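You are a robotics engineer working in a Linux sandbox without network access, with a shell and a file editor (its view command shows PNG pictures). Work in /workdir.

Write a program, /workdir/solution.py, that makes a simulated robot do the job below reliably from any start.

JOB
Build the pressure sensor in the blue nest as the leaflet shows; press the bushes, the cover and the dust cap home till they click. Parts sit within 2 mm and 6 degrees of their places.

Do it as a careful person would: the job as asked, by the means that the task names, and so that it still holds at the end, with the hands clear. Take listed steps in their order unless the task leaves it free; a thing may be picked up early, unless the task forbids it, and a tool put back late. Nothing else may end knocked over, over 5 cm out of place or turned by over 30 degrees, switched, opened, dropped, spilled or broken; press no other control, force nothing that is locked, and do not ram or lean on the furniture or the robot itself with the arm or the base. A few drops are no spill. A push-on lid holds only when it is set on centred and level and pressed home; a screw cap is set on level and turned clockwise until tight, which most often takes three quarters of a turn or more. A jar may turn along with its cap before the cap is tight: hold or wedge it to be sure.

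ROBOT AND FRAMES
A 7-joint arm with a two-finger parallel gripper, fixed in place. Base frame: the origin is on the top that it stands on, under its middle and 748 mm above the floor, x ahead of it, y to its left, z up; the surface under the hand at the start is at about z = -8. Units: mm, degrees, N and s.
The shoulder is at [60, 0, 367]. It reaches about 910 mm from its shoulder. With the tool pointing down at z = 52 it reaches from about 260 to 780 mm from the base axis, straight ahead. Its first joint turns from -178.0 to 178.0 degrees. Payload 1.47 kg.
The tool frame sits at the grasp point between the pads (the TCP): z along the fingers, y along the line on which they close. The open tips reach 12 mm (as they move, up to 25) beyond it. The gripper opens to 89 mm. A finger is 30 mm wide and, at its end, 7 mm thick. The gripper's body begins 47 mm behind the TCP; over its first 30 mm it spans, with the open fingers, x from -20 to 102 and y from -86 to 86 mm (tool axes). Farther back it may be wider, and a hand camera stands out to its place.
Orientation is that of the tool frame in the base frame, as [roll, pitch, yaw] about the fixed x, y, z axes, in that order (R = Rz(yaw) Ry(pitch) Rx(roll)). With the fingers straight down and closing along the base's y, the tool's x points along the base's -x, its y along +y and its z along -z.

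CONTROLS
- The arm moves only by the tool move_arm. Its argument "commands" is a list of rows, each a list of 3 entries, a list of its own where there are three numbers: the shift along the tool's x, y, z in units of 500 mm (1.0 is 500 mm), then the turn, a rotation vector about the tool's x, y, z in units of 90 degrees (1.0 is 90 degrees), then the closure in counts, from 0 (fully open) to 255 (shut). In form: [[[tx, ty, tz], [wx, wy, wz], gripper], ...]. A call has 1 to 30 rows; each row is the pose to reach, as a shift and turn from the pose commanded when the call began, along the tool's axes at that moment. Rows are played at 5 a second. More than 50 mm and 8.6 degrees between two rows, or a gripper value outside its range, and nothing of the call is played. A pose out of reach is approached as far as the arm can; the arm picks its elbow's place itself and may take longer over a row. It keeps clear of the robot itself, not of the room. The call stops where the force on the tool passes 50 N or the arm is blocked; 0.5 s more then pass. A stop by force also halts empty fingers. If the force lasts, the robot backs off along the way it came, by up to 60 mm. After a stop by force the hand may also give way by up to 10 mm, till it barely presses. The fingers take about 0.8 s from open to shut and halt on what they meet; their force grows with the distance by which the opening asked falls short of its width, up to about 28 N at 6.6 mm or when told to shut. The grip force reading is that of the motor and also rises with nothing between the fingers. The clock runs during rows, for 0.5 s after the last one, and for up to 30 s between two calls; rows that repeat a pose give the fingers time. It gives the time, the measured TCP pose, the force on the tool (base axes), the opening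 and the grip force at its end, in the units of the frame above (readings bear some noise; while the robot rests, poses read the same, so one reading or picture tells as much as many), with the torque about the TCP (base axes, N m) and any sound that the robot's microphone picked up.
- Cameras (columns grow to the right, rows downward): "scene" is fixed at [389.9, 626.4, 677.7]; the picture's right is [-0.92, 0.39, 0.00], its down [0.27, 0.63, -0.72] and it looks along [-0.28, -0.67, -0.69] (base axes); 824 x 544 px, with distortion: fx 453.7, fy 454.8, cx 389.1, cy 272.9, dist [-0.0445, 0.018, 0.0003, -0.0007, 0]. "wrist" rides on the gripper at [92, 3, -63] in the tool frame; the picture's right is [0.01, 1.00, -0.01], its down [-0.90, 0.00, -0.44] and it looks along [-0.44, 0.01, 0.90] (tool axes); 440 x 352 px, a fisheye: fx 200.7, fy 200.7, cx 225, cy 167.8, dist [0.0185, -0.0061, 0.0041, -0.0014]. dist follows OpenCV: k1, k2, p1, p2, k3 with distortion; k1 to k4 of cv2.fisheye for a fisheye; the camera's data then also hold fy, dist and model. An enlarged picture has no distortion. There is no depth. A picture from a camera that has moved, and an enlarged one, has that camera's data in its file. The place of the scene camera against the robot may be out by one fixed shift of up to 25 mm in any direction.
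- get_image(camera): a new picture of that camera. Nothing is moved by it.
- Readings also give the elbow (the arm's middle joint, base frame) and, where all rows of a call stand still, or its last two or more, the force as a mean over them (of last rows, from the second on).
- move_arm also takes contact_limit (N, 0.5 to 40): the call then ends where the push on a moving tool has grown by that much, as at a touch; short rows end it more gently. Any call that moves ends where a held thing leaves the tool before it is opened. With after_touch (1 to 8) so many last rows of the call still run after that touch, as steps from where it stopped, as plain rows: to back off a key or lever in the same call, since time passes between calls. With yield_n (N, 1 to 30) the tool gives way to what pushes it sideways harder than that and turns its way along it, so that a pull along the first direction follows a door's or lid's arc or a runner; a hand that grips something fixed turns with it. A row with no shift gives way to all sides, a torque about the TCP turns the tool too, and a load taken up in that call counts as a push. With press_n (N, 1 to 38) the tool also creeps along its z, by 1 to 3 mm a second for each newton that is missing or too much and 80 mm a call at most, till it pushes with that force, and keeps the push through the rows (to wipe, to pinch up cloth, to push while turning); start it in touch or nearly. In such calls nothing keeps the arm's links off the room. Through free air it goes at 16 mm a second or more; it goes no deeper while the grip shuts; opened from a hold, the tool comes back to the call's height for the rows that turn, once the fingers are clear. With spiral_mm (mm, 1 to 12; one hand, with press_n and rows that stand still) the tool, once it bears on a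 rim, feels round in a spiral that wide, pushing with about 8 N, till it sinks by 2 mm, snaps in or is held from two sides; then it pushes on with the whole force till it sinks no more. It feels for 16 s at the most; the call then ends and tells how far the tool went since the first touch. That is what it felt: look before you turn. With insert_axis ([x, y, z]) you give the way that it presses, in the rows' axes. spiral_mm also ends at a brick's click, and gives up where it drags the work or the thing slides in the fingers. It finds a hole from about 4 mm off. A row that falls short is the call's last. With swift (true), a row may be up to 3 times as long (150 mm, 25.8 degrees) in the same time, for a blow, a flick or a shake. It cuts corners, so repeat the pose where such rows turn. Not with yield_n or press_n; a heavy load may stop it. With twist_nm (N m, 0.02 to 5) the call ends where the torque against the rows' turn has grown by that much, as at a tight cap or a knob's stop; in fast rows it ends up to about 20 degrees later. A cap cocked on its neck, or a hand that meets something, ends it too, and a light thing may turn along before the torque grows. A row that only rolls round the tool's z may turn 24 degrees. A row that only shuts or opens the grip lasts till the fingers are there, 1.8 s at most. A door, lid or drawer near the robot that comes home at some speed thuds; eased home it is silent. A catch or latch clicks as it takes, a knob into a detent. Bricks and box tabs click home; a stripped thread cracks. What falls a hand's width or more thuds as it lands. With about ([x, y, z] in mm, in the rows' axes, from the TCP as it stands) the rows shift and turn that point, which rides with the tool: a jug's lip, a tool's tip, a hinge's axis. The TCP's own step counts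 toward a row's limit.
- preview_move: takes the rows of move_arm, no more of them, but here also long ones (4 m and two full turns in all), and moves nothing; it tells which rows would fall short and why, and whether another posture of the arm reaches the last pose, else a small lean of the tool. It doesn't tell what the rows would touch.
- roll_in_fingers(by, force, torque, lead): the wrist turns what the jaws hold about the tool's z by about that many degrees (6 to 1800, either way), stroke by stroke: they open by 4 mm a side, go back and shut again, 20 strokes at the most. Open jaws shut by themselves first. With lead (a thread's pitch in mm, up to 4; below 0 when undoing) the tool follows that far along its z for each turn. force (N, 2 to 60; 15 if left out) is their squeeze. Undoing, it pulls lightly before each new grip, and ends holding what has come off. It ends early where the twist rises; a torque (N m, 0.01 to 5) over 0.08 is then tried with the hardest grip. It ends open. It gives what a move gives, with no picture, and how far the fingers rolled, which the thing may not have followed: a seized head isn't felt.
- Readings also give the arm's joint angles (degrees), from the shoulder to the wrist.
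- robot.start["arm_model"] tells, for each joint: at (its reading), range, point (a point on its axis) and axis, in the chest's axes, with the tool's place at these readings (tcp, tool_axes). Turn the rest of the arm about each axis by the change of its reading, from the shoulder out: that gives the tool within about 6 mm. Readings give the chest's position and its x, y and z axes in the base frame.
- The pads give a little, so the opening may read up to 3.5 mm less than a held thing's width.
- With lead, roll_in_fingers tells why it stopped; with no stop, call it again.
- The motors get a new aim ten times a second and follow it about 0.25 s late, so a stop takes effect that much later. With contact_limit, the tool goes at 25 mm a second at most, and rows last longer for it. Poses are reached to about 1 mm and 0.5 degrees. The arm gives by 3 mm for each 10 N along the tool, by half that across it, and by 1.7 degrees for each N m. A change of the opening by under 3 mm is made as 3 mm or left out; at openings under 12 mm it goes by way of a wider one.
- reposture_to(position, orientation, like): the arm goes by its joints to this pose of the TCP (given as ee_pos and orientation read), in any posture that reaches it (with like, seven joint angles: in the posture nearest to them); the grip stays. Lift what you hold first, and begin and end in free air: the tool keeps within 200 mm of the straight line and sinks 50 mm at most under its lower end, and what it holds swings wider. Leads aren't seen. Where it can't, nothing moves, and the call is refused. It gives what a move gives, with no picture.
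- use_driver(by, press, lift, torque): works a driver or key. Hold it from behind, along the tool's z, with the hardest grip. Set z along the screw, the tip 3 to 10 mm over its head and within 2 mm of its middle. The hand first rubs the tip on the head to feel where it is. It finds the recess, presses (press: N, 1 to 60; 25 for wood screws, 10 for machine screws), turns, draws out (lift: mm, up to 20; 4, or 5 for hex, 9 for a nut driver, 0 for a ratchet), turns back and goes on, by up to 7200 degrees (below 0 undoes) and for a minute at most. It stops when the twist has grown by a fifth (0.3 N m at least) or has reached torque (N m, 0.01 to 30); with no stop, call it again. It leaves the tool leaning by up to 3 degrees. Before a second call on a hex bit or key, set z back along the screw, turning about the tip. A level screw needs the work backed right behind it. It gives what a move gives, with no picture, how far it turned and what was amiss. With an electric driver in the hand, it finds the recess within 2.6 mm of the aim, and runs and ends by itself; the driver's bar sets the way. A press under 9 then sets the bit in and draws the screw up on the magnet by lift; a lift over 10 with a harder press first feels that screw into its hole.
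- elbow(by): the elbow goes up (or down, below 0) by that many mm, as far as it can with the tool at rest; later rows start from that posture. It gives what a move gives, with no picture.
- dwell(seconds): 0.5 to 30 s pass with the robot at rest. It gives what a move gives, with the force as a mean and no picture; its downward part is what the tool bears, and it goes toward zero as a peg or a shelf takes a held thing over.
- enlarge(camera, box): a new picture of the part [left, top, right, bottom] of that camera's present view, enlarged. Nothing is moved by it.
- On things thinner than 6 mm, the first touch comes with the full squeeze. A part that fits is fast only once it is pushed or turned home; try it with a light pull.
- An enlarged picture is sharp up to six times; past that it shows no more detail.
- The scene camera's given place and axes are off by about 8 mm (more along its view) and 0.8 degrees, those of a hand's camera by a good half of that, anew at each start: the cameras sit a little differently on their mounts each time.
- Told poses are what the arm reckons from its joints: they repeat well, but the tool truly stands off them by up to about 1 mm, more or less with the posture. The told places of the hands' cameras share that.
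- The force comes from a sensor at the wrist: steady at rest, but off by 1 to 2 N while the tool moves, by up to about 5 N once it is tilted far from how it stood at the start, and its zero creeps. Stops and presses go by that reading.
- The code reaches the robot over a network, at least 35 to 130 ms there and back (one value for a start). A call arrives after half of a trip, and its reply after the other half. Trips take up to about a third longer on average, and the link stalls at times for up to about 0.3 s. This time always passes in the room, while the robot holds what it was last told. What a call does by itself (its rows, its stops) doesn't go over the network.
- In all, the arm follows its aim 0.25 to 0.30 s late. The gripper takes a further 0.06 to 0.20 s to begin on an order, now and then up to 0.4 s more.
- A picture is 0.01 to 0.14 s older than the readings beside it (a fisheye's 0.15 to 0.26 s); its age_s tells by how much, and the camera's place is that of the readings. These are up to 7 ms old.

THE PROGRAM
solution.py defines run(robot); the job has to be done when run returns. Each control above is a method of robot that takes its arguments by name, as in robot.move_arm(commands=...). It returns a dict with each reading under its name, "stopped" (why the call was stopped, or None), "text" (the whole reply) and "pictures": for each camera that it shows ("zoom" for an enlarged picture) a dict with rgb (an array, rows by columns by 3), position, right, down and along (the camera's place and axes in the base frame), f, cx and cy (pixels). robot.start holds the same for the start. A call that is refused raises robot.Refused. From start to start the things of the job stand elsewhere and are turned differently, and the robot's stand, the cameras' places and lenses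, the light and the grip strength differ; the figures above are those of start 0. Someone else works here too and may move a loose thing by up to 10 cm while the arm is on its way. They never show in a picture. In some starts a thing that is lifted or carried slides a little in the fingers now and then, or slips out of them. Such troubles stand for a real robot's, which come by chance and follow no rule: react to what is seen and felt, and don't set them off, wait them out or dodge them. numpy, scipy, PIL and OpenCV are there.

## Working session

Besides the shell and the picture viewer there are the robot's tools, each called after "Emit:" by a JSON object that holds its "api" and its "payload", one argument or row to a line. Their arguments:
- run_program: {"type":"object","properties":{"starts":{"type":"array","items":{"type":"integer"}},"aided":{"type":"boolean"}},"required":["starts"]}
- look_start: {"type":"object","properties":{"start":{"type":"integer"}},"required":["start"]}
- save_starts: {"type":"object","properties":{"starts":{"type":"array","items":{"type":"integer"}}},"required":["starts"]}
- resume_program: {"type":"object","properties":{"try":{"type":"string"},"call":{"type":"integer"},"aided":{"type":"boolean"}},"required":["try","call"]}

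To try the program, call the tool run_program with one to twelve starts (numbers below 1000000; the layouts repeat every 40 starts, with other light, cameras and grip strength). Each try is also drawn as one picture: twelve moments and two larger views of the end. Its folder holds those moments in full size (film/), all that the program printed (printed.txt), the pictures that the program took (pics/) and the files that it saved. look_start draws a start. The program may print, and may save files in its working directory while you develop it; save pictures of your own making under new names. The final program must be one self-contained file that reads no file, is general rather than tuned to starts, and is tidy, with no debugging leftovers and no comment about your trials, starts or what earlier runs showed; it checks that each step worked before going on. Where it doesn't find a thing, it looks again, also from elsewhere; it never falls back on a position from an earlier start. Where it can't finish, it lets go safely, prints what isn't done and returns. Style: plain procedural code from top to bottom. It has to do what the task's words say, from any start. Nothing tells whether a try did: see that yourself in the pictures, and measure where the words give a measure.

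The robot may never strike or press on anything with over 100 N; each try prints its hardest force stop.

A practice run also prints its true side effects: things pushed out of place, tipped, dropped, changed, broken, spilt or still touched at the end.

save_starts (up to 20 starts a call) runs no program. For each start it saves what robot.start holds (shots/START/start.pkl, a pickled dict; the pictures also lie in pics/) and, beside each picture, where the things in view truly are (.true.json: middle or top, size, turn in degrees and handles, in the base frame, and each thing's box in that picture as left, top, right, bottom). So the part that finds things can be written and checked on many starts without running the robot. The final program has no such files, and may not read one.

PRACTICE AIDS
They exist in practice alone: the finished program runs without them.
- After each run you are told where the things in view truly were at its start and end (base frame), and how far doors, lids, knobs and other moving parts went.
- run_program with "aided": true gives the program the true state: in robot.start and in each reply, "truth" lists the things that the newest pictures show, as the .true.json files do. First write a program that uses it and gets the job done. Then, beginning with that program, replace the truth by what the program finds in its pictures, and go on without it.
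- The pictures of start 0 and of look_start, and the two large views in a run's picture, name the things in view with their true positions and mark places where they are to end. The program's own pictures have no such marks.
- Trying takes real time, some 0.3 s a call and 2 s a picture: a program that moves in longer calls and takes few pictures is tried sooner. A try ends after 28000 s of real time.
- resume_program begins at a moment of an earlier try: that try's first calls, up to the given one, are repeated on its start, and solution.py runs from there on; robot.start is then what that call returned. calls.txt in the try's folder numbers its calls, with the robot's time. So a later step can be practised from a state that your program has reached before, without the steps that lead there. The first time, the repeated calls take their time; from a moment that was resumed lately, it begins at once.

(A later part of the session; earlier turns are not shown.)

```bash
cd /workdir && cat src/p6*
```

```text
# ---------------------------------------------------------------- planning

def seats_of(name, heading=None):
    """The poses in which a part is home; a round one is turned as the heading says, or every way."""
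    parent, place = STEPS[name][:2]
    seat = S["at"][parent] @ frame(np.multiply(place, S["scale"]))
    period = PERIODS[kind_of(name)]
    if not period and heading is not None:
        return [seat @ spin(heading - bearing(seat[:3, 0]))]
    return [seat @ spin(turn) for turn in range(0, 360, period or 15)]


def nearest_seat(name, pose):
    return min(seats_of(name, bearing(pose[:3, 0])), key=lambda seat: norm(turn_of(inv(seat) @ pose)))


def misfit(name):
    """A part's seat, and the part's pose in that seat as it is seen from here."""
    pose = S["at"][name]
    seat = nearest_seat(name, pose)
    return seat, inv(see_seat(name, seat) if norm((seat - pose)[:2, 3]) < 8 else seat) @ pose


def awkwardness(tool, opening, things):
    """What it costs to bring the open hand down to this pose, or infinity where it cannot be done."""
    points = moved(raised(tool, 2), hand_points(opening))
    if points[:, 2].min() < S["table"] + 0.3:
        return np.inf
    room = clearance(points, things, 6)
    if room < 0.8 or clearance(points, [(shape_of("leaflet"), S["at"]["leaflet"])]) < 15:
        return np.inf
    beside = clearance(np.vstack([points, points + 9 * UP]), [(shape_of("robot"), S["at"]["robot"])], 15)
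    if beside < 2.5 or posture(tool) is None or posture(backed(tool, LIFT)) is None:
        return np.inf
    tried = sum(norm((tool - other)[:3, 3]) < 13 and norm(turn_of(inv(other) @ tool)) < 20 for other in S["tried"])
    twist = abs(wrapped(bearing(tool[:3, 1]) + 90 - bearing(tool[:3, 3] - SHOULDER)))
    return twist / 45 + 4 / room + (15 - beside) / 3 + 20 * (beside < 6) + 4 * tried


def slant(tool):
    """What it costs that the fingers do not point straight down."""
    return 20 * (1 + tool[2, 2])


def fingertips_on(spot, tilt, opening):
    """The tool's pose with the fingertips on a spot: flat, or tilted onto their corners."""
    return spot @ frame(turn=(0, tilt, 0)) @ frame((14 * np.sign(tilt), 0, -fingertip(opening)))


def grips_on(name, tilts):
    """Yields the ways in which the fingers can close on a part: cost, the tool's pose, and the width there."""
    for rank, (spot, depth, width, headings) in enumerate(GRIPS[kind_of(name)]):
        spot, depth, width = (np.multiply(value, S["scale"]) for value in (spot, depth, width))
        for heading, tilt in itertools.product(headings, tilts):
            axes = S["at"][name] @ tool_frame(spot, heading, tilt)
            if abs(axes[2, 1]) > 0.45 or axes[2, 2] > -0.4:
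                continue
            # Tilted fingers best take the part near their lower corner, and less deep if that corner needs the room.
            for share, shallow in itertools.product((1, 0.5, 0), (0, 0.5, 1)) if tilt else [(0, 0)]:
                corner, less = share * np.clip(30 * axes[2, 0], -12, 12), shallow * (depth - 1.75)
                tool = axes @ frame((corner, 0, depth - less - fingertip(width)))
                yield slant(tool) + 3 * shallow + rank // 2 + rank / 10, tool, width


def holds_on(name, grips):
    """The handiest of these grips that can be made: cost, the part's pose in the tool, width and opening."""
    holds, things, others = [], surroundings(), surroundings(name)
    for cost, tool, width in sorted(grips, key=lambda grip: grip[0]):
        if cost == np.inf or len(holds) > 120:
            break
        closing = moved(tool, hand_points(width + 2))
        if clearance(closing, [(shape_of(name), S["at"][name])]) <= 0 or clearance(closing + UP, others, 1) <= 0:
            continue
        for gap in (11, 6):
            opening = max(width + gap, 12.5)
            total = cost + awkwardness(tool, opening, things) + 10 / gap
            if total < np.inf:
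                holds.append((total, inv(tool) @ S["at"][name], width, opening))
                break
    return sorted(holds, key=lambda hold: hold[0])


def best_seat(name, grasp, width):
    """The cost and pose of the seat that is handiest for a part held like this."""
    let_go = max(STEPS[name][3], 0) * S["scale"]
    things = surroundings(name, "ring")
    return min(((awkwardness(raised(seat @ inv(grasp), let_go), max(width + 6, 12.5), things), seat)
                for seat in seats_of(name)), key=lambda option: option[0])


def free_spots(name, point):
    """Places on the bench with room for a part and the fingers, the nearest to the point first."""
    spots = [moved(S["at"]["nest"], (x, y, 0)) for x in range(-360, 481, 30) for y in range(-210, 211, 30)]
    spots = [np.r_[spot[:2], S["table"]] for spot in spots if 330 < radius_of(spot) < 580 and abs(bearing(spot)) < 80]
    reach = 0.5 * shape_of(name)["size"] + 35
    disc = np.vstack([circle(0, 0, radius, 1) for radius in np.arange(reach, 0, -9)])
    things = surroundings(name)
    spots = [spot for spot in spots if clearance(spot + disc, things, 6) > 5]
    return sorted(spots, key=lambda spot: norm(spot - point))[:12:2]


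def fall(name, grasp, attitude):
    """How far over the bench a part held like this, in that attitude, still is when the hand reaches the bench."""
    up = (attitude @ inv(grasp))[2]
    hand = (np.reshape(hand_boxes(20), (-1, 3, 2)) * up[:3, None]).min(2).sum(1).min() + up[3]
    return max(moved(attitude, shape_of(name)["corners"])[:, 2].min() - hand, 0)


def release(name, grasp, angle):
    """The cost and the attitude in which a part held like this is best let go, to settle gently at that lean."""
    options, slack = [(np.inf, None)], 27 if angle else SLACKS[kind_of(name)]
    for share, side in itertools.product(np.linspace(0, 1, 4), (1, -1)):
        attitude = frame(turn=side * (angle + share * slack) * grasp[1, :3])
        height = fall(name, grasp, attitude)
        if height < 7:
            options.append((slant(attitude @ inv(grasp)) + 1.5 * height + 6 * share ** 2, attitude))
    return min(options, key=lambda option: option[0])


def places_for(name, grasp, opening, angle, spots):
    """Yields the poses on these spots in which a part held like this can be let go, to settle at that lean."""
    things, (cost, attitude) = surroundings(name), release(name, grasp, angle)
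    for spot, turn in itertools.product(spots, (0, 30, -30, 60, -60, 90, -90, 135, -135, 180)) if cost < np.inf else ():
        handy = spin(turn + bearing(spot - SHOULDER) - bearing(middle_of("nest") - SHOULDER)) @ S["at"]["nest"]
        place = resting(kind_of(name), handy @ attitude, spot, S["table"] + fall(name, grasp, attitude))
        if awkwardness(place @ inv(grasp), opening, things) < 4.6:
            yield place


def ways_down(name, angles):
    """Yields ways to set a part down on the bench at one of these leans, the handiest first: a hold and a place."""
    for angle in angles:
        spots = free_spots(name, middle_of(name))
        grips = [(cost + release(name, inv(tool) @ S["at"][name], angle)[0], tool, width)
                 for cost, tool, width in grips_on(name, range(-180, 180, 10))]
        for hold in holds_on(name, grips)[:20]:
            for place in places_for(name, hold[1], hold[3], angle, spots):
                yield hold, place


def leans_of(name):
    return (0,) + LEANS[kind_of(name)]


def way_on(name):
    """A hold that takes a part straight home, with no place; else a hold and a place that right it; else None."""
    leaning = lean(S["at"][name])
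    for tilts in ((0,), (10, -10, 20, -20)) if leaning < 30 else ():
        holds = holds_on(name, grips_on(name, tilts))
        options = [(hold[0] + best_seat(name, *hold[1:3])[0], hold) for hold in holds[:24]]
        cost, hold = min(options + [(np.inf, None)], key=lambda option: option[0])
        if cost < 20:
            return hold, None
    return next(ways_down(name, [angle for angle in leans_of(name) if angle < leaning - 25]), None)


def plan_for(name):
    """The way on for a part, or else a hold and a place from which there is one; None if it cannot be gripped."""
    # A fit that sinks a little into what the part lies on would leave no room for the fingertips.
    sunk = level_at(middle_of(name)) + 0.3 - corners_of(name)[:, 2].min()
    pose = S["at"][name] = raised(S["at"][name], sunk * (0 < sunk < 3))
    plan = way_on(name)
    if plan:
        return plan
    plans = list(itertools.islice(ways_down(name, [angle for angle in leans_of(name) if angle < lean(pose) + 40]), 40))
    for plan in plans + plans[:1]:
        S["at"][name] = plan[1]
        if way_on(name):
            break
    S["at"][name] = pose
    return plan


def way_out(name):
    """A pose of the shut fingers on top of a part, and a shift that takes it away from what hems it in; or None."""
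    things, middle, corners = surroundings(name), middle_of(name), corners_of(name)
    core = middle + 0.9 * (corners - middle) + 1.5 * UP
    form, pose = min(things, key=lambda thing: clearance(core, [thing]))
    shifts = [shift for step in circle(0, 0, 3, 0) for shift in itertools.takewhile(
        lambda shift: clearance(core + shift, things, 1) > 0, np.outer(range(1, 13), step)) if norm(shift) > 8]
    shifts.sort(key=lambda shift: -norm(middle + shift - moved(pose, form["middle"])))
    top = np.r_[middle[:2], corners[:, 2].max()]
    tools = [fingertips_on(tool_frame(top, heading), tilt, 0) for heading in ROUND for tilt in (20, -20, 40, -40)]
    costs = [awkwardness(raised(tool, -4), 0, things) + slant(tool) for tool in tools]
    tools = [tools[i] for i in np.argsort(costs)[:20] if costs[i] < np.inf]
    for shift, tool in itertools.product(shifts[:80:2], tools):
        points = moved(raised(tool, -2), hand_points(0))
        if all(clearance(points + share * shift, things, 1) > 0.5 for share in (1, 0.75, 0.5, 0.25)):
            return tool, shift
    return None


# ---------------------------------------------------------------- handling

def gripping():
    return S["width"] > 0.8 and S["reply"]["gripper_force"] > 0.8


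def holding():
    """Whether the part is still between the fingers; if not, it is noted as lying under them."""
    if S["held"] and (abs(S["width"] - S["grip width"]) > 2 or "left the tool" in str(S["reply"]["stopped"])):
        play([S["aim"]] * 4)
    if S["held"] and not gripping():
        name, pose = S["held"], S["tool"] @ S["grasp"]
        below = surface_behind(pose[:3, 3], pose[:3, 3] + 500 * UP)
        print("LOST", name, S["width"], pose[:3, 3].round())  # DEV
        S["at"][name], S["held"] = resting(kind_of(name), pose, below, below[2]), None
        glide(raised(S["aim"], 30), 5)
        open_to(60)
    return bool(S["held"])


def pick(name, hold):
    """Grips a part and lifts it.  True if the fingers got hold of it."""
    _, grasp, width, opening = hold
    S["tried"].append(S["at"][name] @ inv(grasp))
    open_to(opening)
    if not travel(backed(S["tried"][-1], LIFT)):
        return False
    play([S["aim"]])
    if not sight(name):
        return False
    tool = S["at"][name] @ inv(grasp)
    if norm(turn_of(inv(S["aim"]) @ tool)) > 15:
        return False
    glide(backed(tool, LIFT))
    if glide(backed(tool, 5), 4, contact_limit=4):
        if not glide(tool, 1.2, contact_limit=3) and width > 27:
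            glide(raised(S["aim"], 0.8))
    print("  at grip", S["reply"]["ft_force"], (S["tool"] - tool)[2, 3].round(2), "slant", round(180 - lean(tool)))  # DEV
    if (inv(S["tool"]) @ tool)[2, 3] < 3:
        # A rubber ring that is squashed flat creeps out, and fingers that shut from wide apart dip toward the bench.
        open_to(width - 7.5 if name in RUBBER else width - 9 if width > 27 else 0)
        play([S["aim"]])
        print("  grip", round(width, 1), S["width"], (inv(tool) @ S["tool"])[:3, 3].round(1))  # DEV
        soft = name in RUBBER and S["reply"]["gripper_force"] < 8
        if gripping() and (soft or S["width"] > width - 3.8) and S["width"] < width + 1.2:
            S.update({"held": name, "grasp": inv(S["tool"]) @ S["at"].pop(name), "grip width": width})
            S["grasp"][1, 3] = grasp[1, 3]
        else:
            open_to(opening)
    if not S["held"] or glide(raised(S["aim"], 11), 4):
        glide(raised(backed(tool, LIFT - 11), 11), 12)
    return bool(S["held"])


def let_go():
    """Opens the fingers a little and draws them up and away."""
    name, width = S["held"], max(S["grip width"], S["width"])
    S["at"][name], S["held"] = S["tool"] @ S["grasp"], None
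    if name == "gasket":
        # The inner finger is close to the board's sensing cell, and must not take the board along as it rises.
        open_to(width + 5)
        glide(S["aim"] @ frame((0, -2 * np.sign(S["grasp"][1, 3]), 0)))
    else:
        open_to(width + 6.5)
    glide(raised(S["aim"], 10), 4)
    glide(raised(S["aim"], LIFT - 10))


def squashed():
    return S["held"] in RUBBER and S["width"] < S["grip width"] - 2


def held_shape():
    """The shape of the held part; a rubber ring is as narrow as the fingers have made it."""
    if not squashed():
        return shape_of(S["held"])
    squash = np.diag([1, (S["width"] + 0.6) / S["grip width"], 1, 1])
    return joined([(shape_of(S["held"]), inv(S["grasp"]) @ squash @ S["grasp"])])


def see_held():
    """Fits the held part's pose in the tool to a picture, also where it has slid or swung.  True if it fits."""
    form = held_shape()
    picture = snap(moved(S["tool"] @ S["grasp"], form["middle"]), 0.6 * form["size"] + 8)
    tool = picture["hand"][1]
    pinch = tool @ frame((0, 0, fingertip(S["width"]) - 4))

    def shifted(pose, by):
        return pinch @ frame(by[:3], by[3:]) @ inv(pinch) @ pose

    def fitted(pose, spread, reaches):
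        view = (picture, form, functools.partial(shifted, pose), [picture["hand"]])
        return shifted(pose, adjust([view], spread, reaches))

    def best_near(pose, spread):
        fits = [fitted(shifted(pose, (x, y, 0, 0, 0, 0)), spread, (4, 3, 2))
                for x in (-1.2, 0, 1.2) for y in (-0.8, 0, 0.8)]
        return max(fits + [fitted(pose, spread, (14, 10, 6, 4, 3, 2))], key=lambda fit: evidence(picture, form, fit))

    before = tool @ S["grasp"]
    pose = best_near(before, (1, 0.5, 0.3, 0.5, 1, 1))
    guesses = [shifted(before, (0, 0, z, 0, turn, 0)) for z in range(-9, 13, 3) for turn in range(-25, 26, 5)]
    slide = inv(pinch) @ match(picture, form, guesses, 16, (2, 2, 2, 2, 2, 2))[1] @ inv(before) @ pinch
    slid = best_near(shifted(before, (slide[0, 3], 0, slide[2, 3], 0, turn_of(slide)[1], 0)), (1, 0.5, 1, 0.5, 1.5, 1))
    picture["both"] = [(fit, evidence(picture, form, fit)) for fit in (pose, slid)]  # DEV
    if evidence(picture, form, slid) > 1.15 * evidence(picture, form, pose) and not squashed():
        pose = slid
    share = likeness(picture, form, pose)
    change = inv(pinch) @ pose @ inv(before) @ pinch  # DEV
    print("  held", picture["id"], np.r_[change[:3, 3], turn_of(change)].round(2), round(share, 2))  # DEV
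    mark(picture, S["held"], pose)  # DEV
    if share > 0.45:
        S["grasp"] = inv(tool) @ pose
    return share > 0.45


def see_seat(name, seat):
    """The seat as it is seen from here, next to the held part, by a fit of all that it belongs to."""
    names = S["done"] if STEPS[name][0] in ("housing", "board") else STEPS[name][:1]
    pose = S["at"][names[0]]
    form = joined([(shape_of(other), inv(pose) @ S["at"][other]) for other in names])
    others = neighbours(*names) + [(shape_of(name), S["tool"] @ S["grasp"])] * bool(S["held"])
    picture = snap(moved(seat, (0, 0, STEPS[name][2])), 0.5 * shape_of(name)["size"] + 32)
    seen = fit_upright(picture, form, pose, pose[2, 3], others)
    share = likeness(picture, form, seen, others)
    print("  seat", picture["id"], (S["tool"][:3, :3].T @ (seen - pose)[:3, 3]).round(2), turn_of(seen @ inv(pose))[2].round(2), round(share, 2))  # DEV
    mark(picture, names[0], seen)  # DEV
    return seen @ inv(pose) @ seat if share > 0.3 else seat


def insert(name):
    """Sets the held part into its seat and lets go.  True if it went in."""
    entry, lowest, enough = np.multiply(STEPS[name][2:], S["scale"])
    if squashed():
        # It cannot enter, but it springs back round and drops on as the fingers open.
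        lowest, enough = entry + 1, entry + 3
    # Soft parts would be dragged by a search, and fingers on the block's ends would wedge in the housing.
    feeling = name not in STANDS and not (name == "block" and S["grip width"] > 15)
    _, seat = best_seat(name, S["grasp"], S["grip width"])
    if not travel(raised(seat @ inv(S["grasp"]), entry + 28)) or not holding():
        return False
    seen = see_held()
    if lean(seat @ inv(S["grasp"]) @ inv(S["aim"])) > 12 or best_seat(name, S["grasp"], S["grip width"])[0] == np.inf:
        return False
    glide(raised(seat @ inv(S["grasp"]), entry + 28))
    glide(raised(seat @ inv(S["grasp"]), entry + 4), 5, contact_limit=4)
    for x, y in ((0, 0), (0, 0), (1, 0), (-1, 0), (0, 1), (0, -1)):
        if not holding():
            return False
        seen = see_held() or seen
        tool = see_seat(name, seat) @ inv(S["grasp"]) @ frame((x, y, 0))
        # A part that cannot be made out in the fingers is gripped anew a few times before it is fitted by feel.
        if norm(turn_of(inv(S["aim"]) @ tool)) > 12 or not seen and len(S["tried"]) < 4:
            break
        glide(raised(tool, entry + 2), contact_limit=4)
        glide(raised(tool, lowest), 1.2, contact_limit=3)
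        off = inv(tool) @ S["tool"]  # DEV
        print("  down", (x, y), off[:3, 3].round(2), turn_of(off).round(1), S["reply"]["ft_force"])  # DEV
        if holding() and enough < S["tool"][2, 3] - tool[2, 3] < entry + 3 and feeling:
            play([S["aim"]] * 3, press_n=6, spiral_mm=2.5)
            off = inv(tool) @ S["tool"]  # DEV
            print("  spiral", off[:3, 3].round(2), turn_of(off).round(1), S["reply"]["ft_force"])  # DEV
        if not holding():
            return False
        if S["tool"][2, 3] - tool[2, 3] < enough:
            let_go()
            S["at"][name] = seat
            return True
        glide(raised(S["aim"], max(entry + 4 + tool[2, 3] - S["aim"][2, 3], 4)), 3)
        S["aim"] = S["tool"].copy()
    glide(raised(S["aim"], 24))
    return False


def set_down(place):
    """Sets the held part down on the bench: at this place, or else wherever it can be done."""
    for _ in range(4):
        if not holding():
            return
        if place is not None:
            S["tried"].append(place @ inv(S["grasp"]))
            if travel(raised(S["tried"][-1], LIFT)) and holding():
                see_held()
                tool = place @ inv(S["grasp"])
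                if glide(raised(tool, 30), contact_limit=4) and glide(raised(tool, 6), 4, contact_limit=4):
                    glide(raised(tool, -8), 1.2, contact_limit=3)
                if holding():
                    let_go()
                    search_anew(place[:3, 3])
        if holding():
            name, grasp, spots = S["held"], S["grasp"], free_spots(S["held"], S["tool"][:3, 3])
            place = next((place for angle in leans_of(name)
                          for place in places_for(name, grasp, S["grip width"] + 6, angle, spots)), None)


def drag_clear(name):
    """Draws a part that cannot be gripped where it lies toward the open, under the fingertips."""
    tool, shift = way_out(name) or (None, None)
    print("  drag", shift)  # DEV
    open_to(0)
    if tool is not None and travel(raised(tool, LIFT)):
        S["tried"].append(tool)
        if glide(raised(tool, 5), 4, contact_limit=4) and not glide(raised(tool, -6), 1.2, contact_limit=3):
            glide(raised(S["aim"], -1.2))
            glide(frame(shift) @ S["aim"], 3, contact_limit=15)
        glide(raised(S["aim"], LIFT), 6)


def square_up(name):
    """Nudges the gasket square over its seat between the fingers, across and lengthwise, without squeezing it."""
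    seat = seats_of(name)[0]
    for width, headings in ((50.3 * S["scale"], (90, -90)), (64.3 * S["scale"], (0, 180))):
        tool = min((seat @ tool_frame(UP * (2 + fingertip(width)), heading) for heading in headings),
                   key=lambda tool: awkwardness(tool, width, surroundings(name)))
        open_to(width + 20)
        if not travel(raised(tool, 30)):
            return
        play([S["aim"]])
        if glide(see_seat(name, seat) @ inv(seat) @ tool, 2, contact_limit=3):
            for gap in (16, 12, 8, 4, 0, 8):
                open_to(width + gap)
                print("  square", round(width, 1), S["width"], S["reply"]["gripper_force"], S["reply"]["ft_force"])  # DEV
        glide(raised(S["aim"], 30), 8)
    S["at"][name] = seat


def push(floor, most, clicking):
    """Pushes down, harder and harder, till there is a click or the tool bears firmly at the floor height."""
    outward = moved(spin(bearing(S["aim"][:3, 3] - SHOULDER)), (1, 0, 0))
    start, force = S["aim"].copy(), 0.0
    origin = S["tool"]  # DEV
    for _ in range(50):
        if force > most - 2.5 or (S["seated"] if clicking else force > 14 and S["tool"][2, 3] < floor + 1):
            break
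        start[2, 3] = S["aim"][2, 3] - GIVE_UP * 3
        play([frame(-GIVE_OUT * (force + 3) * outward) @ start] * 3)
        force = S["reply"]["ft_force"][2]
        print("  press", round(S["tool"][2, 3] - floor, 2), (inv(origin) @ S["tool"])[:2, 3].round(1), S["reply"]["ft_force"], S["seated"], S["width"])  # DEV
        if "limit" in str(S["reply"]["stopped"]):
            break
    if not clicking:
        S["seated"] = abs(S["tool"][2, 3] - floor + 0.5) < 1.5
    glide(raised(S["tool"], 0.6), 2)
    if S["reply"]["ft_force"][2] > 2:
        glide(raised(S["aim"], GIVE_UP * S["reply"]["ft_force"][2]), 2)
    print("  ease", round(S["tool"][2, 3] - floor, 2), (inv(origin) @ S["tool"])[:2, 3].round(1), S["reply"]["ft_force"], S["width"])  # DEV


def stiffness(tool):
    """What it costs that the arm is folded so tightly that it would not cushion the end of a click."""
    joints = posture(tool)
    return 0 if joints is None else 2 * max(joints[3] - 168, 0)


def press(name):
    """Presses a part that has entered its seat down with the fingertips."""
    seat, pose, clicking = seats_of(name)[0], S["at"][name], kind_of(name) in CLICKING
    top = moved(inv(seat) @ pose, shape_of(name)["corners"])[:, 2].max()
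    tipping = bearing(pose[:3, 2] if lean(pose) > 5 else seat[:3, 3] - SHOULDER)
    # On a cocked gasket the fingers go toward the high end, and close to the wall on the high side.
    bias = np.clip(12 * (inv(seat) @ pose)[:3, 2], -1, 1) * (1, -12, 0) * (name == "gasket")
    for height, opening, headings, most in PUSHES[kind_of(name)]:
        height, opening = height * S["scale"], opening * S["scale"]
        if top < height - 3:
            continue
        tools = [fingertips_on(seat @ tool_frame(UP * height + bias, heading), tilt, opening)
                 for heading in headings for tilt in (0, 12, -12, 20, -20)]
        if name == "seal" and opening:
            # A ring can tip between two fingers, but not toward one of them.
            tools = [tool for tool in tools if abs(wrapped(bearing(tool[:3, 1]) - tipping, 180)) < 16]
        tool = min(tools, key=lambda tool: awkwardness(tool, opening, surroundings(name)) + 20 * slant(tool)
                   + clicking * stiffness(tool))
        clear = max(top, STEPS[name][2] * S["scale"] * bool(opening)) - height + 3
        S["tried"].append(tool)
        open_to(opening)
        if not travel(raised(tool, clear + 17)):
            return
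        if glide(raised(tool, clear), 4, contact_limit=4):
            if opening:
                tool = see_seat(name, seat) @ inv(seat) @ tool
                glide(raised(tool, clear - 1))
            glide(raised(tool, -3), 1.2, contact_limit=3)
        push(tool[2, 3], most, clicking)
        open_to(opening and opening + 5)
        glide(raised(S["aim"], 12), 4)
        glide(raised(tool, clear + 20))
    S["at"][name] = seat


# ---------------------------------------------------------------- the job

def assemble(name):
    """Does one step of the leaflet, looking after each move at what came of it.  True once the part is home."""
    kind, pressed, squared = kind_of(name), 0, False
    S.update(seated=False, tried=[])
    for _ in range(30):
        if S["held"] or not locate(name):
            return False
        seat, off = misfit(name)
        aside, above, askew = norm(off[:2, 3]), off[2, 3], norm(turn_of(off))
        print(name, "misfit", np.round((aside, above, askew), 1), "t", S["reply"]["t"])  # DEV
        home = aside < 1.6 and abs(above) < 1.4 and askew < 4
        sure = S["seated"] or pressed > 1 or not pressed and kind not in CLICKING
        if home and sure or S["seated"] and kind in CLICKING and max(aside, above) < 3:
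            if kind in CLICKING and not S["seated"]:
                print("The " + name + " looks home and bore the full push, but no click was heard.")
            S["at"][name] = seat @ raised(levelled(off), -above)
            return True
        squared = kind == "gasket" and not squared and aside < 9 and askew < 25 and (aside > 1 or askew > 7)
        if squared:
            square_up(name)
            continue
        if aside < 3 and above < STEPS[name][2] + 2 and askew < 25 and pressed < 2:
            press(name)
            pressed += 1
            continue
        hold, place = plan_for(name) or (None, None)
        point, pressed = middle_of(name), 0
        if hold is None:
            drag_clear(name)
        if hold is None or not pick(name, hold):
            search_anew(point)
            continue
        S["seated"] = False
        if holding() and (place is not None or not insert(name)):
            set_down(place)
    return False


def build():
    """Does the job.  Gives what kept it from being finished, or None."""
    if not find_nest():
        return "the nest was not found"
    if not find_leaflet():
        return "the leaflet was not found"
    if not calibrate() and not calibrate():
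        return "the nest could not be measured"
    search_bench(STEPS)
    find_tray()
    print("FOUND", [name for name in STEPS if name not in S["at"]], S["reply"]["t"])  # DEV
    # The parts inside come up once more before the cover hides them, in case a later step has disturbed them.
    names = list(STEPS)
    closing = names.index("cover")
    for name in names[:closing] + ["block", "board", "ring"] + names[closing:]:
        S["done"] = [other for other in S["done"] if other != name]
        if not assemble(name):
            return "the " + name + " could not be fitted"
        S["done"].append(name)
    return None


def withdraw():
    """Lowers whatever is still held onto what is under it, lets go, and takes the hand up and clear."""
    if S["held"]:
        glide(raised(S["aim"], S["table"] - S["aim"][2, 3]), 4, contact_limit=4)
        let_go()
    travel(aloft(S["aim"], 260)[0])
    open_to(WIDE)


def run(robot):
    begin(robot)
    try:
        trouble = build()
    except Exception as error:
        print(_tb.format_exc())  # DEV
        trouble = "the work was broken off by " + repr(error)
    withdraw()
    if trouble:
        left = [name for name in STEPS if name not in S["done"]]
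        print("Not done: %s. Still to be fitted: %s." % (trouble, ", ".join(left)))
    else:
        print("The sensor is built.")
```

Emit:
{"api": "run_program", "payload": {
  "starts": [280,281,283,284,289,293,297,301,303,308,313,318]
}}

```text
start 280: the program ran to its end; ended at 908 s after 557 calls; force stops 0; side effects: none; picture: runs/062_start280/film.png
truly, at the start (base frame, mm): open housing middle [117.0, 282.0, 5.0], turned 3.0 degrees; contact block middle [437.0, 53.0, 2.0], turned 15.0 degrees; circuit board middle [377.0, 358.0, 0.0], turned 43.0 degrees; gel ring middle [576.0, 177.0, 12.0], turned 4.0 degrees; cover gasket middle [652.0, 261.0, 10.0], turned 3.0 degrees; stem seal middle [630.0, 181.0, 10.0], turned -179.0 degrees; stem cover middle [62.0, 382.0, 17.0], turned -80.0 degrees; flanged bush middle [615.0, 126.0, 1.0], turned -106.0 degrees; flanged bush middle [257.0, 72.0, 1.0], turned -156.0 degrees; dust cap middle [627.0, 59.0, 1.0], turned -141.0 degrees; leaflet middle [191.0, 583.0, 125.0], turned -11.0 degrees; kitting board middle [571.0, 222.0, 2.0], turned 4.0 degrees
truly, at the end (base frame, mm): open housing middle [290.0, 218.0, 18.0], turned -2.0 degrees; cover gasket middle [290.0, 232.0, 24.0], turned -2.0 degrees; stem seal middle [291.0, 232.0, 53.0], turned -152.0 degrees; stem cover middle [291.0, 232.0, 51.0], turned 178.0 degrees; flanged bush middle [334.0, 230.0, 15.0], turned -122.0 degrees; flanged bush middle [248.0, 234.0, 15.0], turned -172.0 degrees; dust cap middle [291.0, 232.0, 71.0], turned -97.0 degrees; kitting board middle [571.0, 222.0, 2.0], turned 4.0 degrees; leaflet middle [191.0, 583.0, 125.0], turned -11.0 degrees
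The sensor is built.
real 1790 cpu 258

start 281: the program ran to its end; ended at 842 s after 550 calls; force stops 0; side effects: none; picture: runs/062_start281/film.png
truly, at the start (base frame, mm): open housing middle [294.0, 65.0, 7.0], turned 129.0 degrees; contact block middle [393.0, -218.0, 4.0], turned 110.0 degrees; circuit board middle [643.0, -92.0, 2.0], turned -101.0 degrees; gel ring middle [596.0, -314.0, 14.0], turned -41.0 degrees; cover gasket middle [707.0, -306.0, 12.0], turned -36.0 degrees; stem seal middle [636.0, -349.0, 12.0], turned 136.0 degrees; stem cover middle [219.0, 225.0, 19.0], turned 176.0 degrees; flanged bush middle [598.0, 5.0, 3.0], turned 36.0 degrees; flanged bush middle [480.0, 25.0, 3.0], turned 39.0 degrees; dust cap middle [605.0, -386.0, 3.0], turned -75.0 degrees; kitting board middle [624.0, -278.0, 4.0], turned -41.0 degrees; leaflet middle [684.0, 108.0, 127.0], turned -50.0 degrees
truly, at the end (base frame, mm): open housing middle [437.0, -94.0, 20.0], turned -48.0 degrees; cover gasket middle [447.0, -85.0, 26.0], turned 132.0 degrees; stem seal middle [447.0, -84.0, 55.0], turned 148.0 degrees; stem cover middle [447.0, -85.0, 53.0], turned 132.0 degrees; flanged bush middle [476.0, -116.0, 17.0], turned 91.0 degrees; flanged bush middle [418.0, -53.0, 17.0], turned -8.0 degrees; dust cap middle [447.0, -85.0, 72.0], turned -137.0 degrees; leaflet middle [684.0, 108.0, 127.0], turned -50.0 degrees; kitting board middle [624.0, -279.0, 4.0], turned -41.0 degrees
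The sensor is built.
real 1706 cpu 205

start 283: the program ran to its end; ended at 1520 s after 827 calls; force stops 0; side effects: none; picture: runs/062_start283/film.png
truly, at the start (base frame, mm): open housing middle [333.0, 357.0, 6.0], turned 43.0 degrees; contact block middle [451.0, 376.0, 3.0], turned 143.0 degrees; circuit board middle [561.0, 387.0, 1.0], turned 166.0 degrees; gel ring middle [572.0, 209.0, 13.0], turned -7.0 degrees; cover gasket middle [667.0, 273.0, 11.0], turned -19.0 degrees; stem seal middle [624.0, 202.0, 11.0], turned -5.0 degrees; stem cover middle [171.0, 224.0, 17.0], turned -96.0 degrees; flanged bush middle [621.0, 35.0, 2.0], turned -76.0 degrees; flanged bush middle [792.0, 189.0, 2.0], turned -27.0 degrees; dust cap middle [561.0, 53.0, 1.0], turned -175.0 degrees; leaflet middle [355.0, 583.0, 126.0], turned -10.0 degrees; kitting board middle [575.0, 253.0, 2.0], turned -7.0 degrees
truly, at the end (base frame, mm): open housing middle [334.0, 239.0, 19.0], turned -1.0 degrees; cover gasket middle [334.0, 253.0, 25.0], turned -1.0 degrees; stem seal middle [333.0, 253.0, 53.0], turned -6.0 degrees; stem cover middle [334.0, 253.0, 52.0], turned -1.0 degrees; flanged bush middle [376.0, 252.0, 16.0], turned -72.0 degrees; flanged bush middle [291.0, 253.0, 16.0], turned -38.0 degrees; dust cap middle [334.0, 253.0, 71.0], turned -130.0 degrees; kitting board middle [575.0, 253.0, 2.0], turned -7.0 degrees; leaflet middle [355.0, 583.0, 126.0], turned -10.0 degrees
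The sensor is built.
real 2800 cpu 488

start 284: the program ran to its end; ended at 1816 s after 727 calls; force stops 0; side effects: none; picture: runs/062_start284/film.png
truly, at the start (base frame, mm): open housing middle [76.0, 306.0, 10.0], turned 87.0 degrees; contact block middle [155.0, 433.0, 7.0], turned 37.0 degrees; circuit board middle [482.0, 118.0, 5.0], turned -115.0 degrees; gel ring middle [562.0, 290.0, 17.0], turned -2.0 degrees; cover gasket middle [645.0, 359.0, 15.0], turned -8.0 degrees; stem seal middle [613.0, 288.0, 15.0], turned 175.0 degrees; stem cover middle [47.0, 430.0, 21.0], turned -107.0 degrees; flanged bush middle [134.0, 374.0, 6.0], turned -152.0 degrees; flanged bush middle [284.0, 418.0, 6.0], turned -70.0 degrees; dust cap middle [357.0, 361.0, 5.0], turned 18.0 degrees; kitting board middle [561.0, 333.0, 6.0], turned -2.0 degrees
truly, at the end (base frame, mm): open housing middle [252.0, 274.0, 22.0], turned 0.0 degrees; contact block middle [252.0, 268.0, 32.0], turned 1.0 degrees; circuit board middle [253.0, 293.0, 38.0], turned 0.0 degrees; gel ring middle [253.0, 293.0, 36.0], turned 61.0 degrees; cover gasket middle [220.0, 303.0, 27.0], turned 148.0 degrees; stem seal middle [616.0, 293.0, 15.0], turned 176.0 degrees; stem cover middle [47.0, 430.0, 21.0], turned -107.0 degrees; flanged bush middle [211.0, 287.0, 19.0], turned 130.0 degrees; flanged bush middle [294.0, 287.0, 19.0], turned -106.0 degrees; dust cap middle [361.0, 361.0, 5.0], turned 17.0 degrees; leaflet middle [120.0, 594.0, 130.0], turned -3.0 degrees
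Not done: the gasket could not be fitted. Still to be fitted: gasket, cover, seal, cap.
real 2945 cpu 789

start 289: the program ran to its end; ended at 871 s after 548 calls; force stops 0; side effects: none; picture: runs/062_start289/film.png
truly, at the start (base frame, mm): open housing middle [232.0, 214.0, 3.0], turned 2.0 degrees; contact block middle [349.0, 108.0, 0.0], turned 121.0 degrees; circuit board middle [432.0, 40.0, -2.0], turned 75.0 degrees; gel ring middle [534.0, -252.0, 9.0], turned -33.0 degrees; cover gasket middle [633.0, -239.0, 7.0], turned -41.0 degrees; stem seal middle [573.0, -277.0, 7.0], turned -46.0 degrees; stem cover middle [37.0, 287.0, 13.0], turned -142.0 degrees; flanged bush middle [404.0, -67.0, 0.0], turned -146.0 degrees; flanged bush middle [302.0, -248.0, 0.0], turned 162.0 degrees; dust cap middle [610.0, -43.0, -1.0], turned 40.0 degrees; kitting board middle [554.0, -218.0, 0.0], turned -33.0 degrees; leaflet middle [605.0, 236.0, 124.0], turned -40.0 degrees
truly, at the end (base frame, mm): open housing middle [318.0, -5.0, 14.0], turned -42.0 degrees; cover gasket middle [326.0, 4.0, 19.0], turned -42.0 degrees; stem seal middle [326.0, 4.0, 45.0], turned -28.0 degrees; stem cover middle [326.0, 4.0, 43.0], turned 138.0 degrees; flanged bush middle [299.0, 28.0, 12.0], turned -172.0 degrees; flanged bush middle [354.0, -21.0, 12.0], turned 164.0 degrees; dust cap middle [326.0, 4.0, 59.0], turned 41.0 degrees; leaflet middle [605.0, 236.0, 124.0], turned -40.0 degrees; kitting board middle [557.0, -217.0, 0.0], turned -32.0 degrees
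The sensor is built.
real 1793 cpu 264

start 293: the program ran to its end; ended at 1007 s after 579 calls; force stops 0; side effects: none; picture: runs/062_start293/film.png
truly, at the start (base frame, mm): open housing middle [186.0, 314.0, 6.0], turned -15.0 degrees; contact block middle [737.0, 344.0, 3.0], turned -75.0 degrees; circuit board middle [509.0, 62.0, 1.0], turned -74.0 degrees; gel ring middle [569.0, 160.0, 12.0], turned 1.0 degrees; cover gasket middle [638.0, 231.0, 11.0], turned 25.0 degrees; stem seal middle [616.0, 161.0, 11.0], turned 9.0 degrees; stem cover middle [54.0, 308.0, 16.0], turned 73.0 degrees; flanged bush middle [676.0, 172.0, 10.0], turned 70.0 degrees; flanged bush middle [600.0, 342.0, 2.0], turned 108.0 degrees; dust cap middle [712.0, 164.0, 2.0], turned 34.0 degrees; kitting board middle [566.0, 199.0, 3.0], turned 1.0 degrees; leaflet middle [435.0, 579.0, 127.0], turned -7.0 degrees
truly, at the end (base frame, mm): open housing middle [355.0, 238.0, 18.0], turned -6.0 degrees; cover gasket middle [357.0, 250.0, 23.0], turned -6.0 degrees; stem seal middle [357.0, 250.0, 48.0], turned 28.0 degrees; stem cover middle [357.0, 250.0, 47.0], turned -6.0 degrees; flanged bush middle [394.0, 246.0, 15.0], turned 50.0 degrees; flanged bush middle [319.0, 254.0, 15.0], turned 58.0 degrees; dust cap middle [357.0, 250.0, 64.0], turned 58.0 degrees; kitting board middle [566.0, 200.0, 3.0], turned 1.0 degrees; leaflet middle [435.0, 579.0, 127.0], turned -7.0 degrees
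The sensor is built.
real 2039 cpu 287

start 297: the program ran to its end; ended at 952 s after 578 calls; force stops 0; side effects: none; picture: runs/062_start297/film.png
truly, at the start (base frame, mm): open housing middle [300.0, 301.0, 4.0], turned -143.0 degrees; contact block middle [836.0, 118.0, 0.0], turned 32.0 degrees; circuit board middle [618.0, 320.0, -2.0], turned 33.0 degrees; gel ring middle [634.0, 73.0, 10.0], turned -8.0 degrees; cover gasket middle [720.0, 129.0, 8.0], turned 171.0 degrees; stem seal middle [682.0, 67.0, 8.0], turned -174.0 degrees; stem cover middle [151.0, 255.0, 14.0], turned -128.0 degrees; flanged bush middle [744.0, 227.0, 0.0], turned -18.0 degrees; flanged bush middle [463.0, 331.0, 0.0], turned 71.0 degrees; dust cap middle [572.0, 252.0, -1.0], turned 39.0 degrees; leaflet middle [501.0, 548.0, 124.0], turned -12.0 degrees; kitting board middle [637.0, 114.0, 0.0], turned -8.0 degrees
truly, at the end (base frame, mm): open housing middle [439.0, 215.0, 15.0], turned -6.0 degrees; cover gasket middle [440.0, 228.0, 20.0], turned 174.0 degrees; stem seal middle [440.0, 228.0, 46.0], turned -164.0 degrees; stem cover middle [440.0, 227.0, 45.0], turned 174.0 degrees; flanged bush middle [478.0, 224.0, 12.0], turned -34.0 degrees; flanged bush middle [402.0, 231.0, 12.0], turned 21.0 degrees; dust cap middle [440.0, 227.0, 62.0], turned 34.0 degrees; kitting board middle [638.0, 116.0, 0.0], turned -7.0 degrees; leaflet middle [501.0, 548.0, 124.0], turned -12.0 degrees
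The sensor is built.
real 1921 cpu 277

start 301: the program ran to its end; ended at 1048 s after 597 calls; force stops 0; side effects: none; picture: runs/062_start301/film.png
truly, at the start (base frame, mm): open housing middle [474.0, 44.0, 12.0], turned -118.0 degrees; contact block middle [390.0, -317.0, 9.0], turned 112.0 degrees; circuit board middle [552.0, -73.0, 7.0], turned 127.0 degrees; gel ring middle [609.0, -356.0, 19.0], turned -40.0 degrees; cover gasket middle [721.0, -349.0, 17.0], turned 137.0 degrees; stem seal middle [651.0, -391.0, 17.0], turned -51.0 degrees; stem cover middle [225.0, 22.0, 24.0], turned 87.0 degrees; flanged bush middle [418.0, -423.0, 8.0], turned -98.0 degrees; flanged bush middle [594.0, -36.0, 8.0], turned -6.0 degrees; dust cap middle [687.0, -199.0, 8.0], turned -152.0 degrees; leaflet middle [783.0, 7.0, 132.0], turned -56.0 degrees
truly, at the end (base frame, mm): open housing middle [446.0, -136.0, 25.0], turned -51.0 degrees; cover gasket middle [456.0, -128.0, 31.0], turned -51.0 degrees; stem seal middle [457.0, -128.0, 60.0], turned -43.0 degrees; stem cover middle [456.0, -128.0, 58.0], turned 129.0 degrees; flanged bush middle [483.0, -161.0, 22.0], turned -110.0 degrees; flanged bush middle [430.0, -95.0, 22.0], turned -45.0 degrees; dust cap middle [456.0, -128.0, 77.0], turned -156.0 degrees; kitting board middle [637.0, -321.0, 9.0], turned -40.0 degrees; leaflet middle [783.0, 7.0, 132.0], turned -56.0 degrees
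The sensor is built.
real 2092 cpu 331

start 303: the program ran to its end; ended at 945 s after 608 calls; force stops 0; side effects: none; picture: runs/062_start303/film.png
truly, at the start (base frame, mm): open housing middle [549.0, -229.0, 6.0], turned -162.0 degrees; contact block middle [-52.0, -289.0, 2.0], turned 124.0 degrees; circuit board middle [312.0, -370.0, 1.0], turned -134.0 degrees; gel ring middle [116.0, -282.0, 12.0], turned 172.0 degrees; cover gasket middle [34.0, -337.0, 10.0], turned -166.0 degrees; stem seal middle [69.0, -276.0, 10.0], turned 6.0 degrees; stem cover middle [657.0, -383.0, 16.0], turned 141.0 degrees; flanged bush middle [414.0, -94.0, 2.0], turned -29.0 degrees; flanged bush middle [343.0, -103.0, 2.0], turned -76.0 degrees; dust cap middle [210.0, -113.0, 1.0], turned 179.0 degrees; leaflet middle [346.0, -622.0, 126.0], turned 177.0 degrees; kitting board middle [112.0, -322.0, 2.0], turned 172.0 degrees
truly, at the end (base frame, mm): open housing middle [381.0, -245.0, 17.0], turned 175.0 degrees; cover gasket middle [380.0, -257.0, 22.0], turned -5.0 degrees; stem seal middle [380.0, -257.0, 48.0], turned 61.0 degrees; stem cover middle [380.0, -257.0, 46.0], turned 176.0 degrees; flanged bush middle [418.0, -260.0, 14.0], turned 172.0 degrees; flanged bush middle [342.0, -254.0, 14.0], turned -79.0 degrees; dust cap middle [380.0, -257.0, 63.0], turned 174.0 degrees; kitting board middle [112.0, -322.0, 2.0], turned 172.0 degrees; leaflet middle [346.0, -622.0, 126.0], turned 177.0 degrees
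The sensor is built.
real 1897 cpu 259

start 308: the program ran to its end; ended at 931 s after 562 calls; force stops 0; side effects: none; picture: runs/062_start308/film.png
truly, at the start (base frame, mm): open housing middle [421.0, 16.0, 7.0], turned 36.0 degrees; contact block middle [709.0, -168.0, 4.0], turned -86.0 degrees; circuit board middle [409.0, -486.0, 2.0], turned 56.0 degrees; gel ring middle [490.0, -275.0, 14.0], turned -34.0 degrees; cover gasket middle [597.0, -255.0, 12.0], turned 148.0 degrees; stem seal middle [533.0, -303.0, 12.0], turned 138.0 degrees; stem cover middle [245.0, 74.0, 18.0], turned 5.0 degrees; flanged bush middle [289.0, -218.0, 3.0], turned 42.0 degrees; flanged bush middle [377.0, -223.0, 11.0], turned -126.0 degrees; dust cap middle [593.0, -143.0, 3.0], turned 10.0 degrees; kitting board middle [512.0, -238.0, 4.0], turned -34.0 degrees; leaflet middle [604.0, 145.0, 127.0], turned -49.0 degrees
truly, at the end (base frame, mm): open housing middle [347.0, -90.0, 19.0], turned -45.0 degrees; cover gasket middle [356.0, -81.0, 25.0], turned 135.0 degrees; stem seal middle [357.0, -81.0, 53.0], turned 152.0 degrees; stem cover middle [357.0, -80.0, 51.0], turned -45.0 degrees; flanged bush middle [328.0, -52.0, 16.0], turned 40.0 degrees; flanged bush middle [385.0, -109.0, 16.0], turned -158.0 degrees; dust cap middle [357.0, -80.0, 69.0], turned -44.0 degrees; kitting board middle [513.0, -238.0, 4.0], turned -34.0 degrees; leaflet middle [604.0, 145.0, 127.0], turned -49.0 degrees
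The sensor is built.
real 1825 cpu 276

start 313: the program ran to its end; ended at 878 s after 525 calls; force stops 0; side effects: none; picture: runs/062_start313/film.png
truly, at the start (base frame, mm): open housing middle [202.0, 154.0, 6.0], turned 68.0 degrees; contact block middle [338.0, 86.0, 3.0], turned 34.0 degrees; circuit board middle [571.0, -34.0, 9.0], turned 20.0 degrees; gel ring middle [568.0, -157.0, 13.0], turned -56.0 degrees; cover gasket middle [676.0, -180.0, 11.0], turned 100.0 degrees; stem seal middle [596.0, -199.0, 11.0], turned -58.0 degrees; stem cover middle [259.0, 340.0, 17.0], turned 127.0 degrees; flanged bush middle [419.0, 81.0, 2.0], turned -142.0 degrees; flanged bush middle [584.0, -379.0, 2.0], turned 99.0 degrees; dust cap middle [531.0, -371.0, 2.0], turned -83.0 degrees; leaflet middle [614.0, 192.0, 126.0], turned -49.0 degrees; kitting board middle [602.0, -131.0, 3.0], turned -56.0 degrees
truly, at the end (base frame, mm): open housing middle [381.0, -30.0, 19.0], turned -45.0 degrees; cover gasket middle [390.0, -21.0, 24.0], turned 136.0 degrees; stem seal middle [391.0, -20.0, 52.0], turned -43.0 degrees; stem cover middle [391.0, -21.0, 50.0], turned 135.0 degrees; flanged bush middle [361.0, 8.0, 16.0], turned 158.0 degrees; flanged bush middle [420.0, -50.0, 16.0], turned 83.0 degrees; dust cap middle [391.0, -21.0, 69.0], turned -36.0 degrees; leaflet middle [614.0, 192.0, 126.0], turned -49.0 degrees; kitting board middle [602.0, -131.0, 3.0], turned -56.0 degrees
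The sensor is built.
real 1751 cpu 231

start 318: the program ran to its end; ended at 817 s after 522 calls; force stops 0; side effects: none; picture: runs/062_start318/film.png
truly, at the start (base frame, mm): open housing middle [292.0, 366.0, 4.0], turned -150.0 degrees; contact block middle [435.0, 317.0, 1.0], turned 137.0 degrees; circuit board middle [496.0, 422.0, -1.0], turned 95.0 degrees; gel ring middle [625.0, 209.0, 11.0], turned 11.0 degrees; cover gasket middle [683.0, 294.0, 9.0], turned -177.0 degrees; stem seal middle [673.0, 218.0, 9.0], turned 172.0 degrees; stem cover middle [120.0, 256.0, 15.0], turned -145.0 degrees; flanged bush middle [435.0, 79.0, 1.0], turned 52.0 degrees; flanged bush middle [628.0, 74.0, 1.0], turned -29.0 degrees; dust cap middle [488.0, 50.0, 0.0], turned 53.0 degrees; kitting board middle [616.0, 249.0, 1.0], turned 11.0 degrees
truly, at the end (base frame, mm): open housing middle [352.0, 223.0, 16.0], turned -2.0 degrees; cover gasket middle [353.0, 235.0, 22.0], turned 177.0 degrees; stem seal middle [353.0, 236.0, 48.0], turned -162.0 degrees; stem cover middle [353.0, 235.0, 46.0], turned 177.0 degrees; flanged bush middle [314.0, 237.0, 13.0], turned 26.0 degrees; flanged bush middle [392.0, 234.0, 13.0], turned -32.0 degrees; dust cap middle [353.0, 235.0, 64.0], turned 95.0 degrees; kitting board middle [616.0, 249.0, 1.0], turned 11.0 degrees; leaflet middle [445.0, 568.0, 125.0], turned -2.0 degrees
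The sensor is built.
real 1610 cpu 242
```

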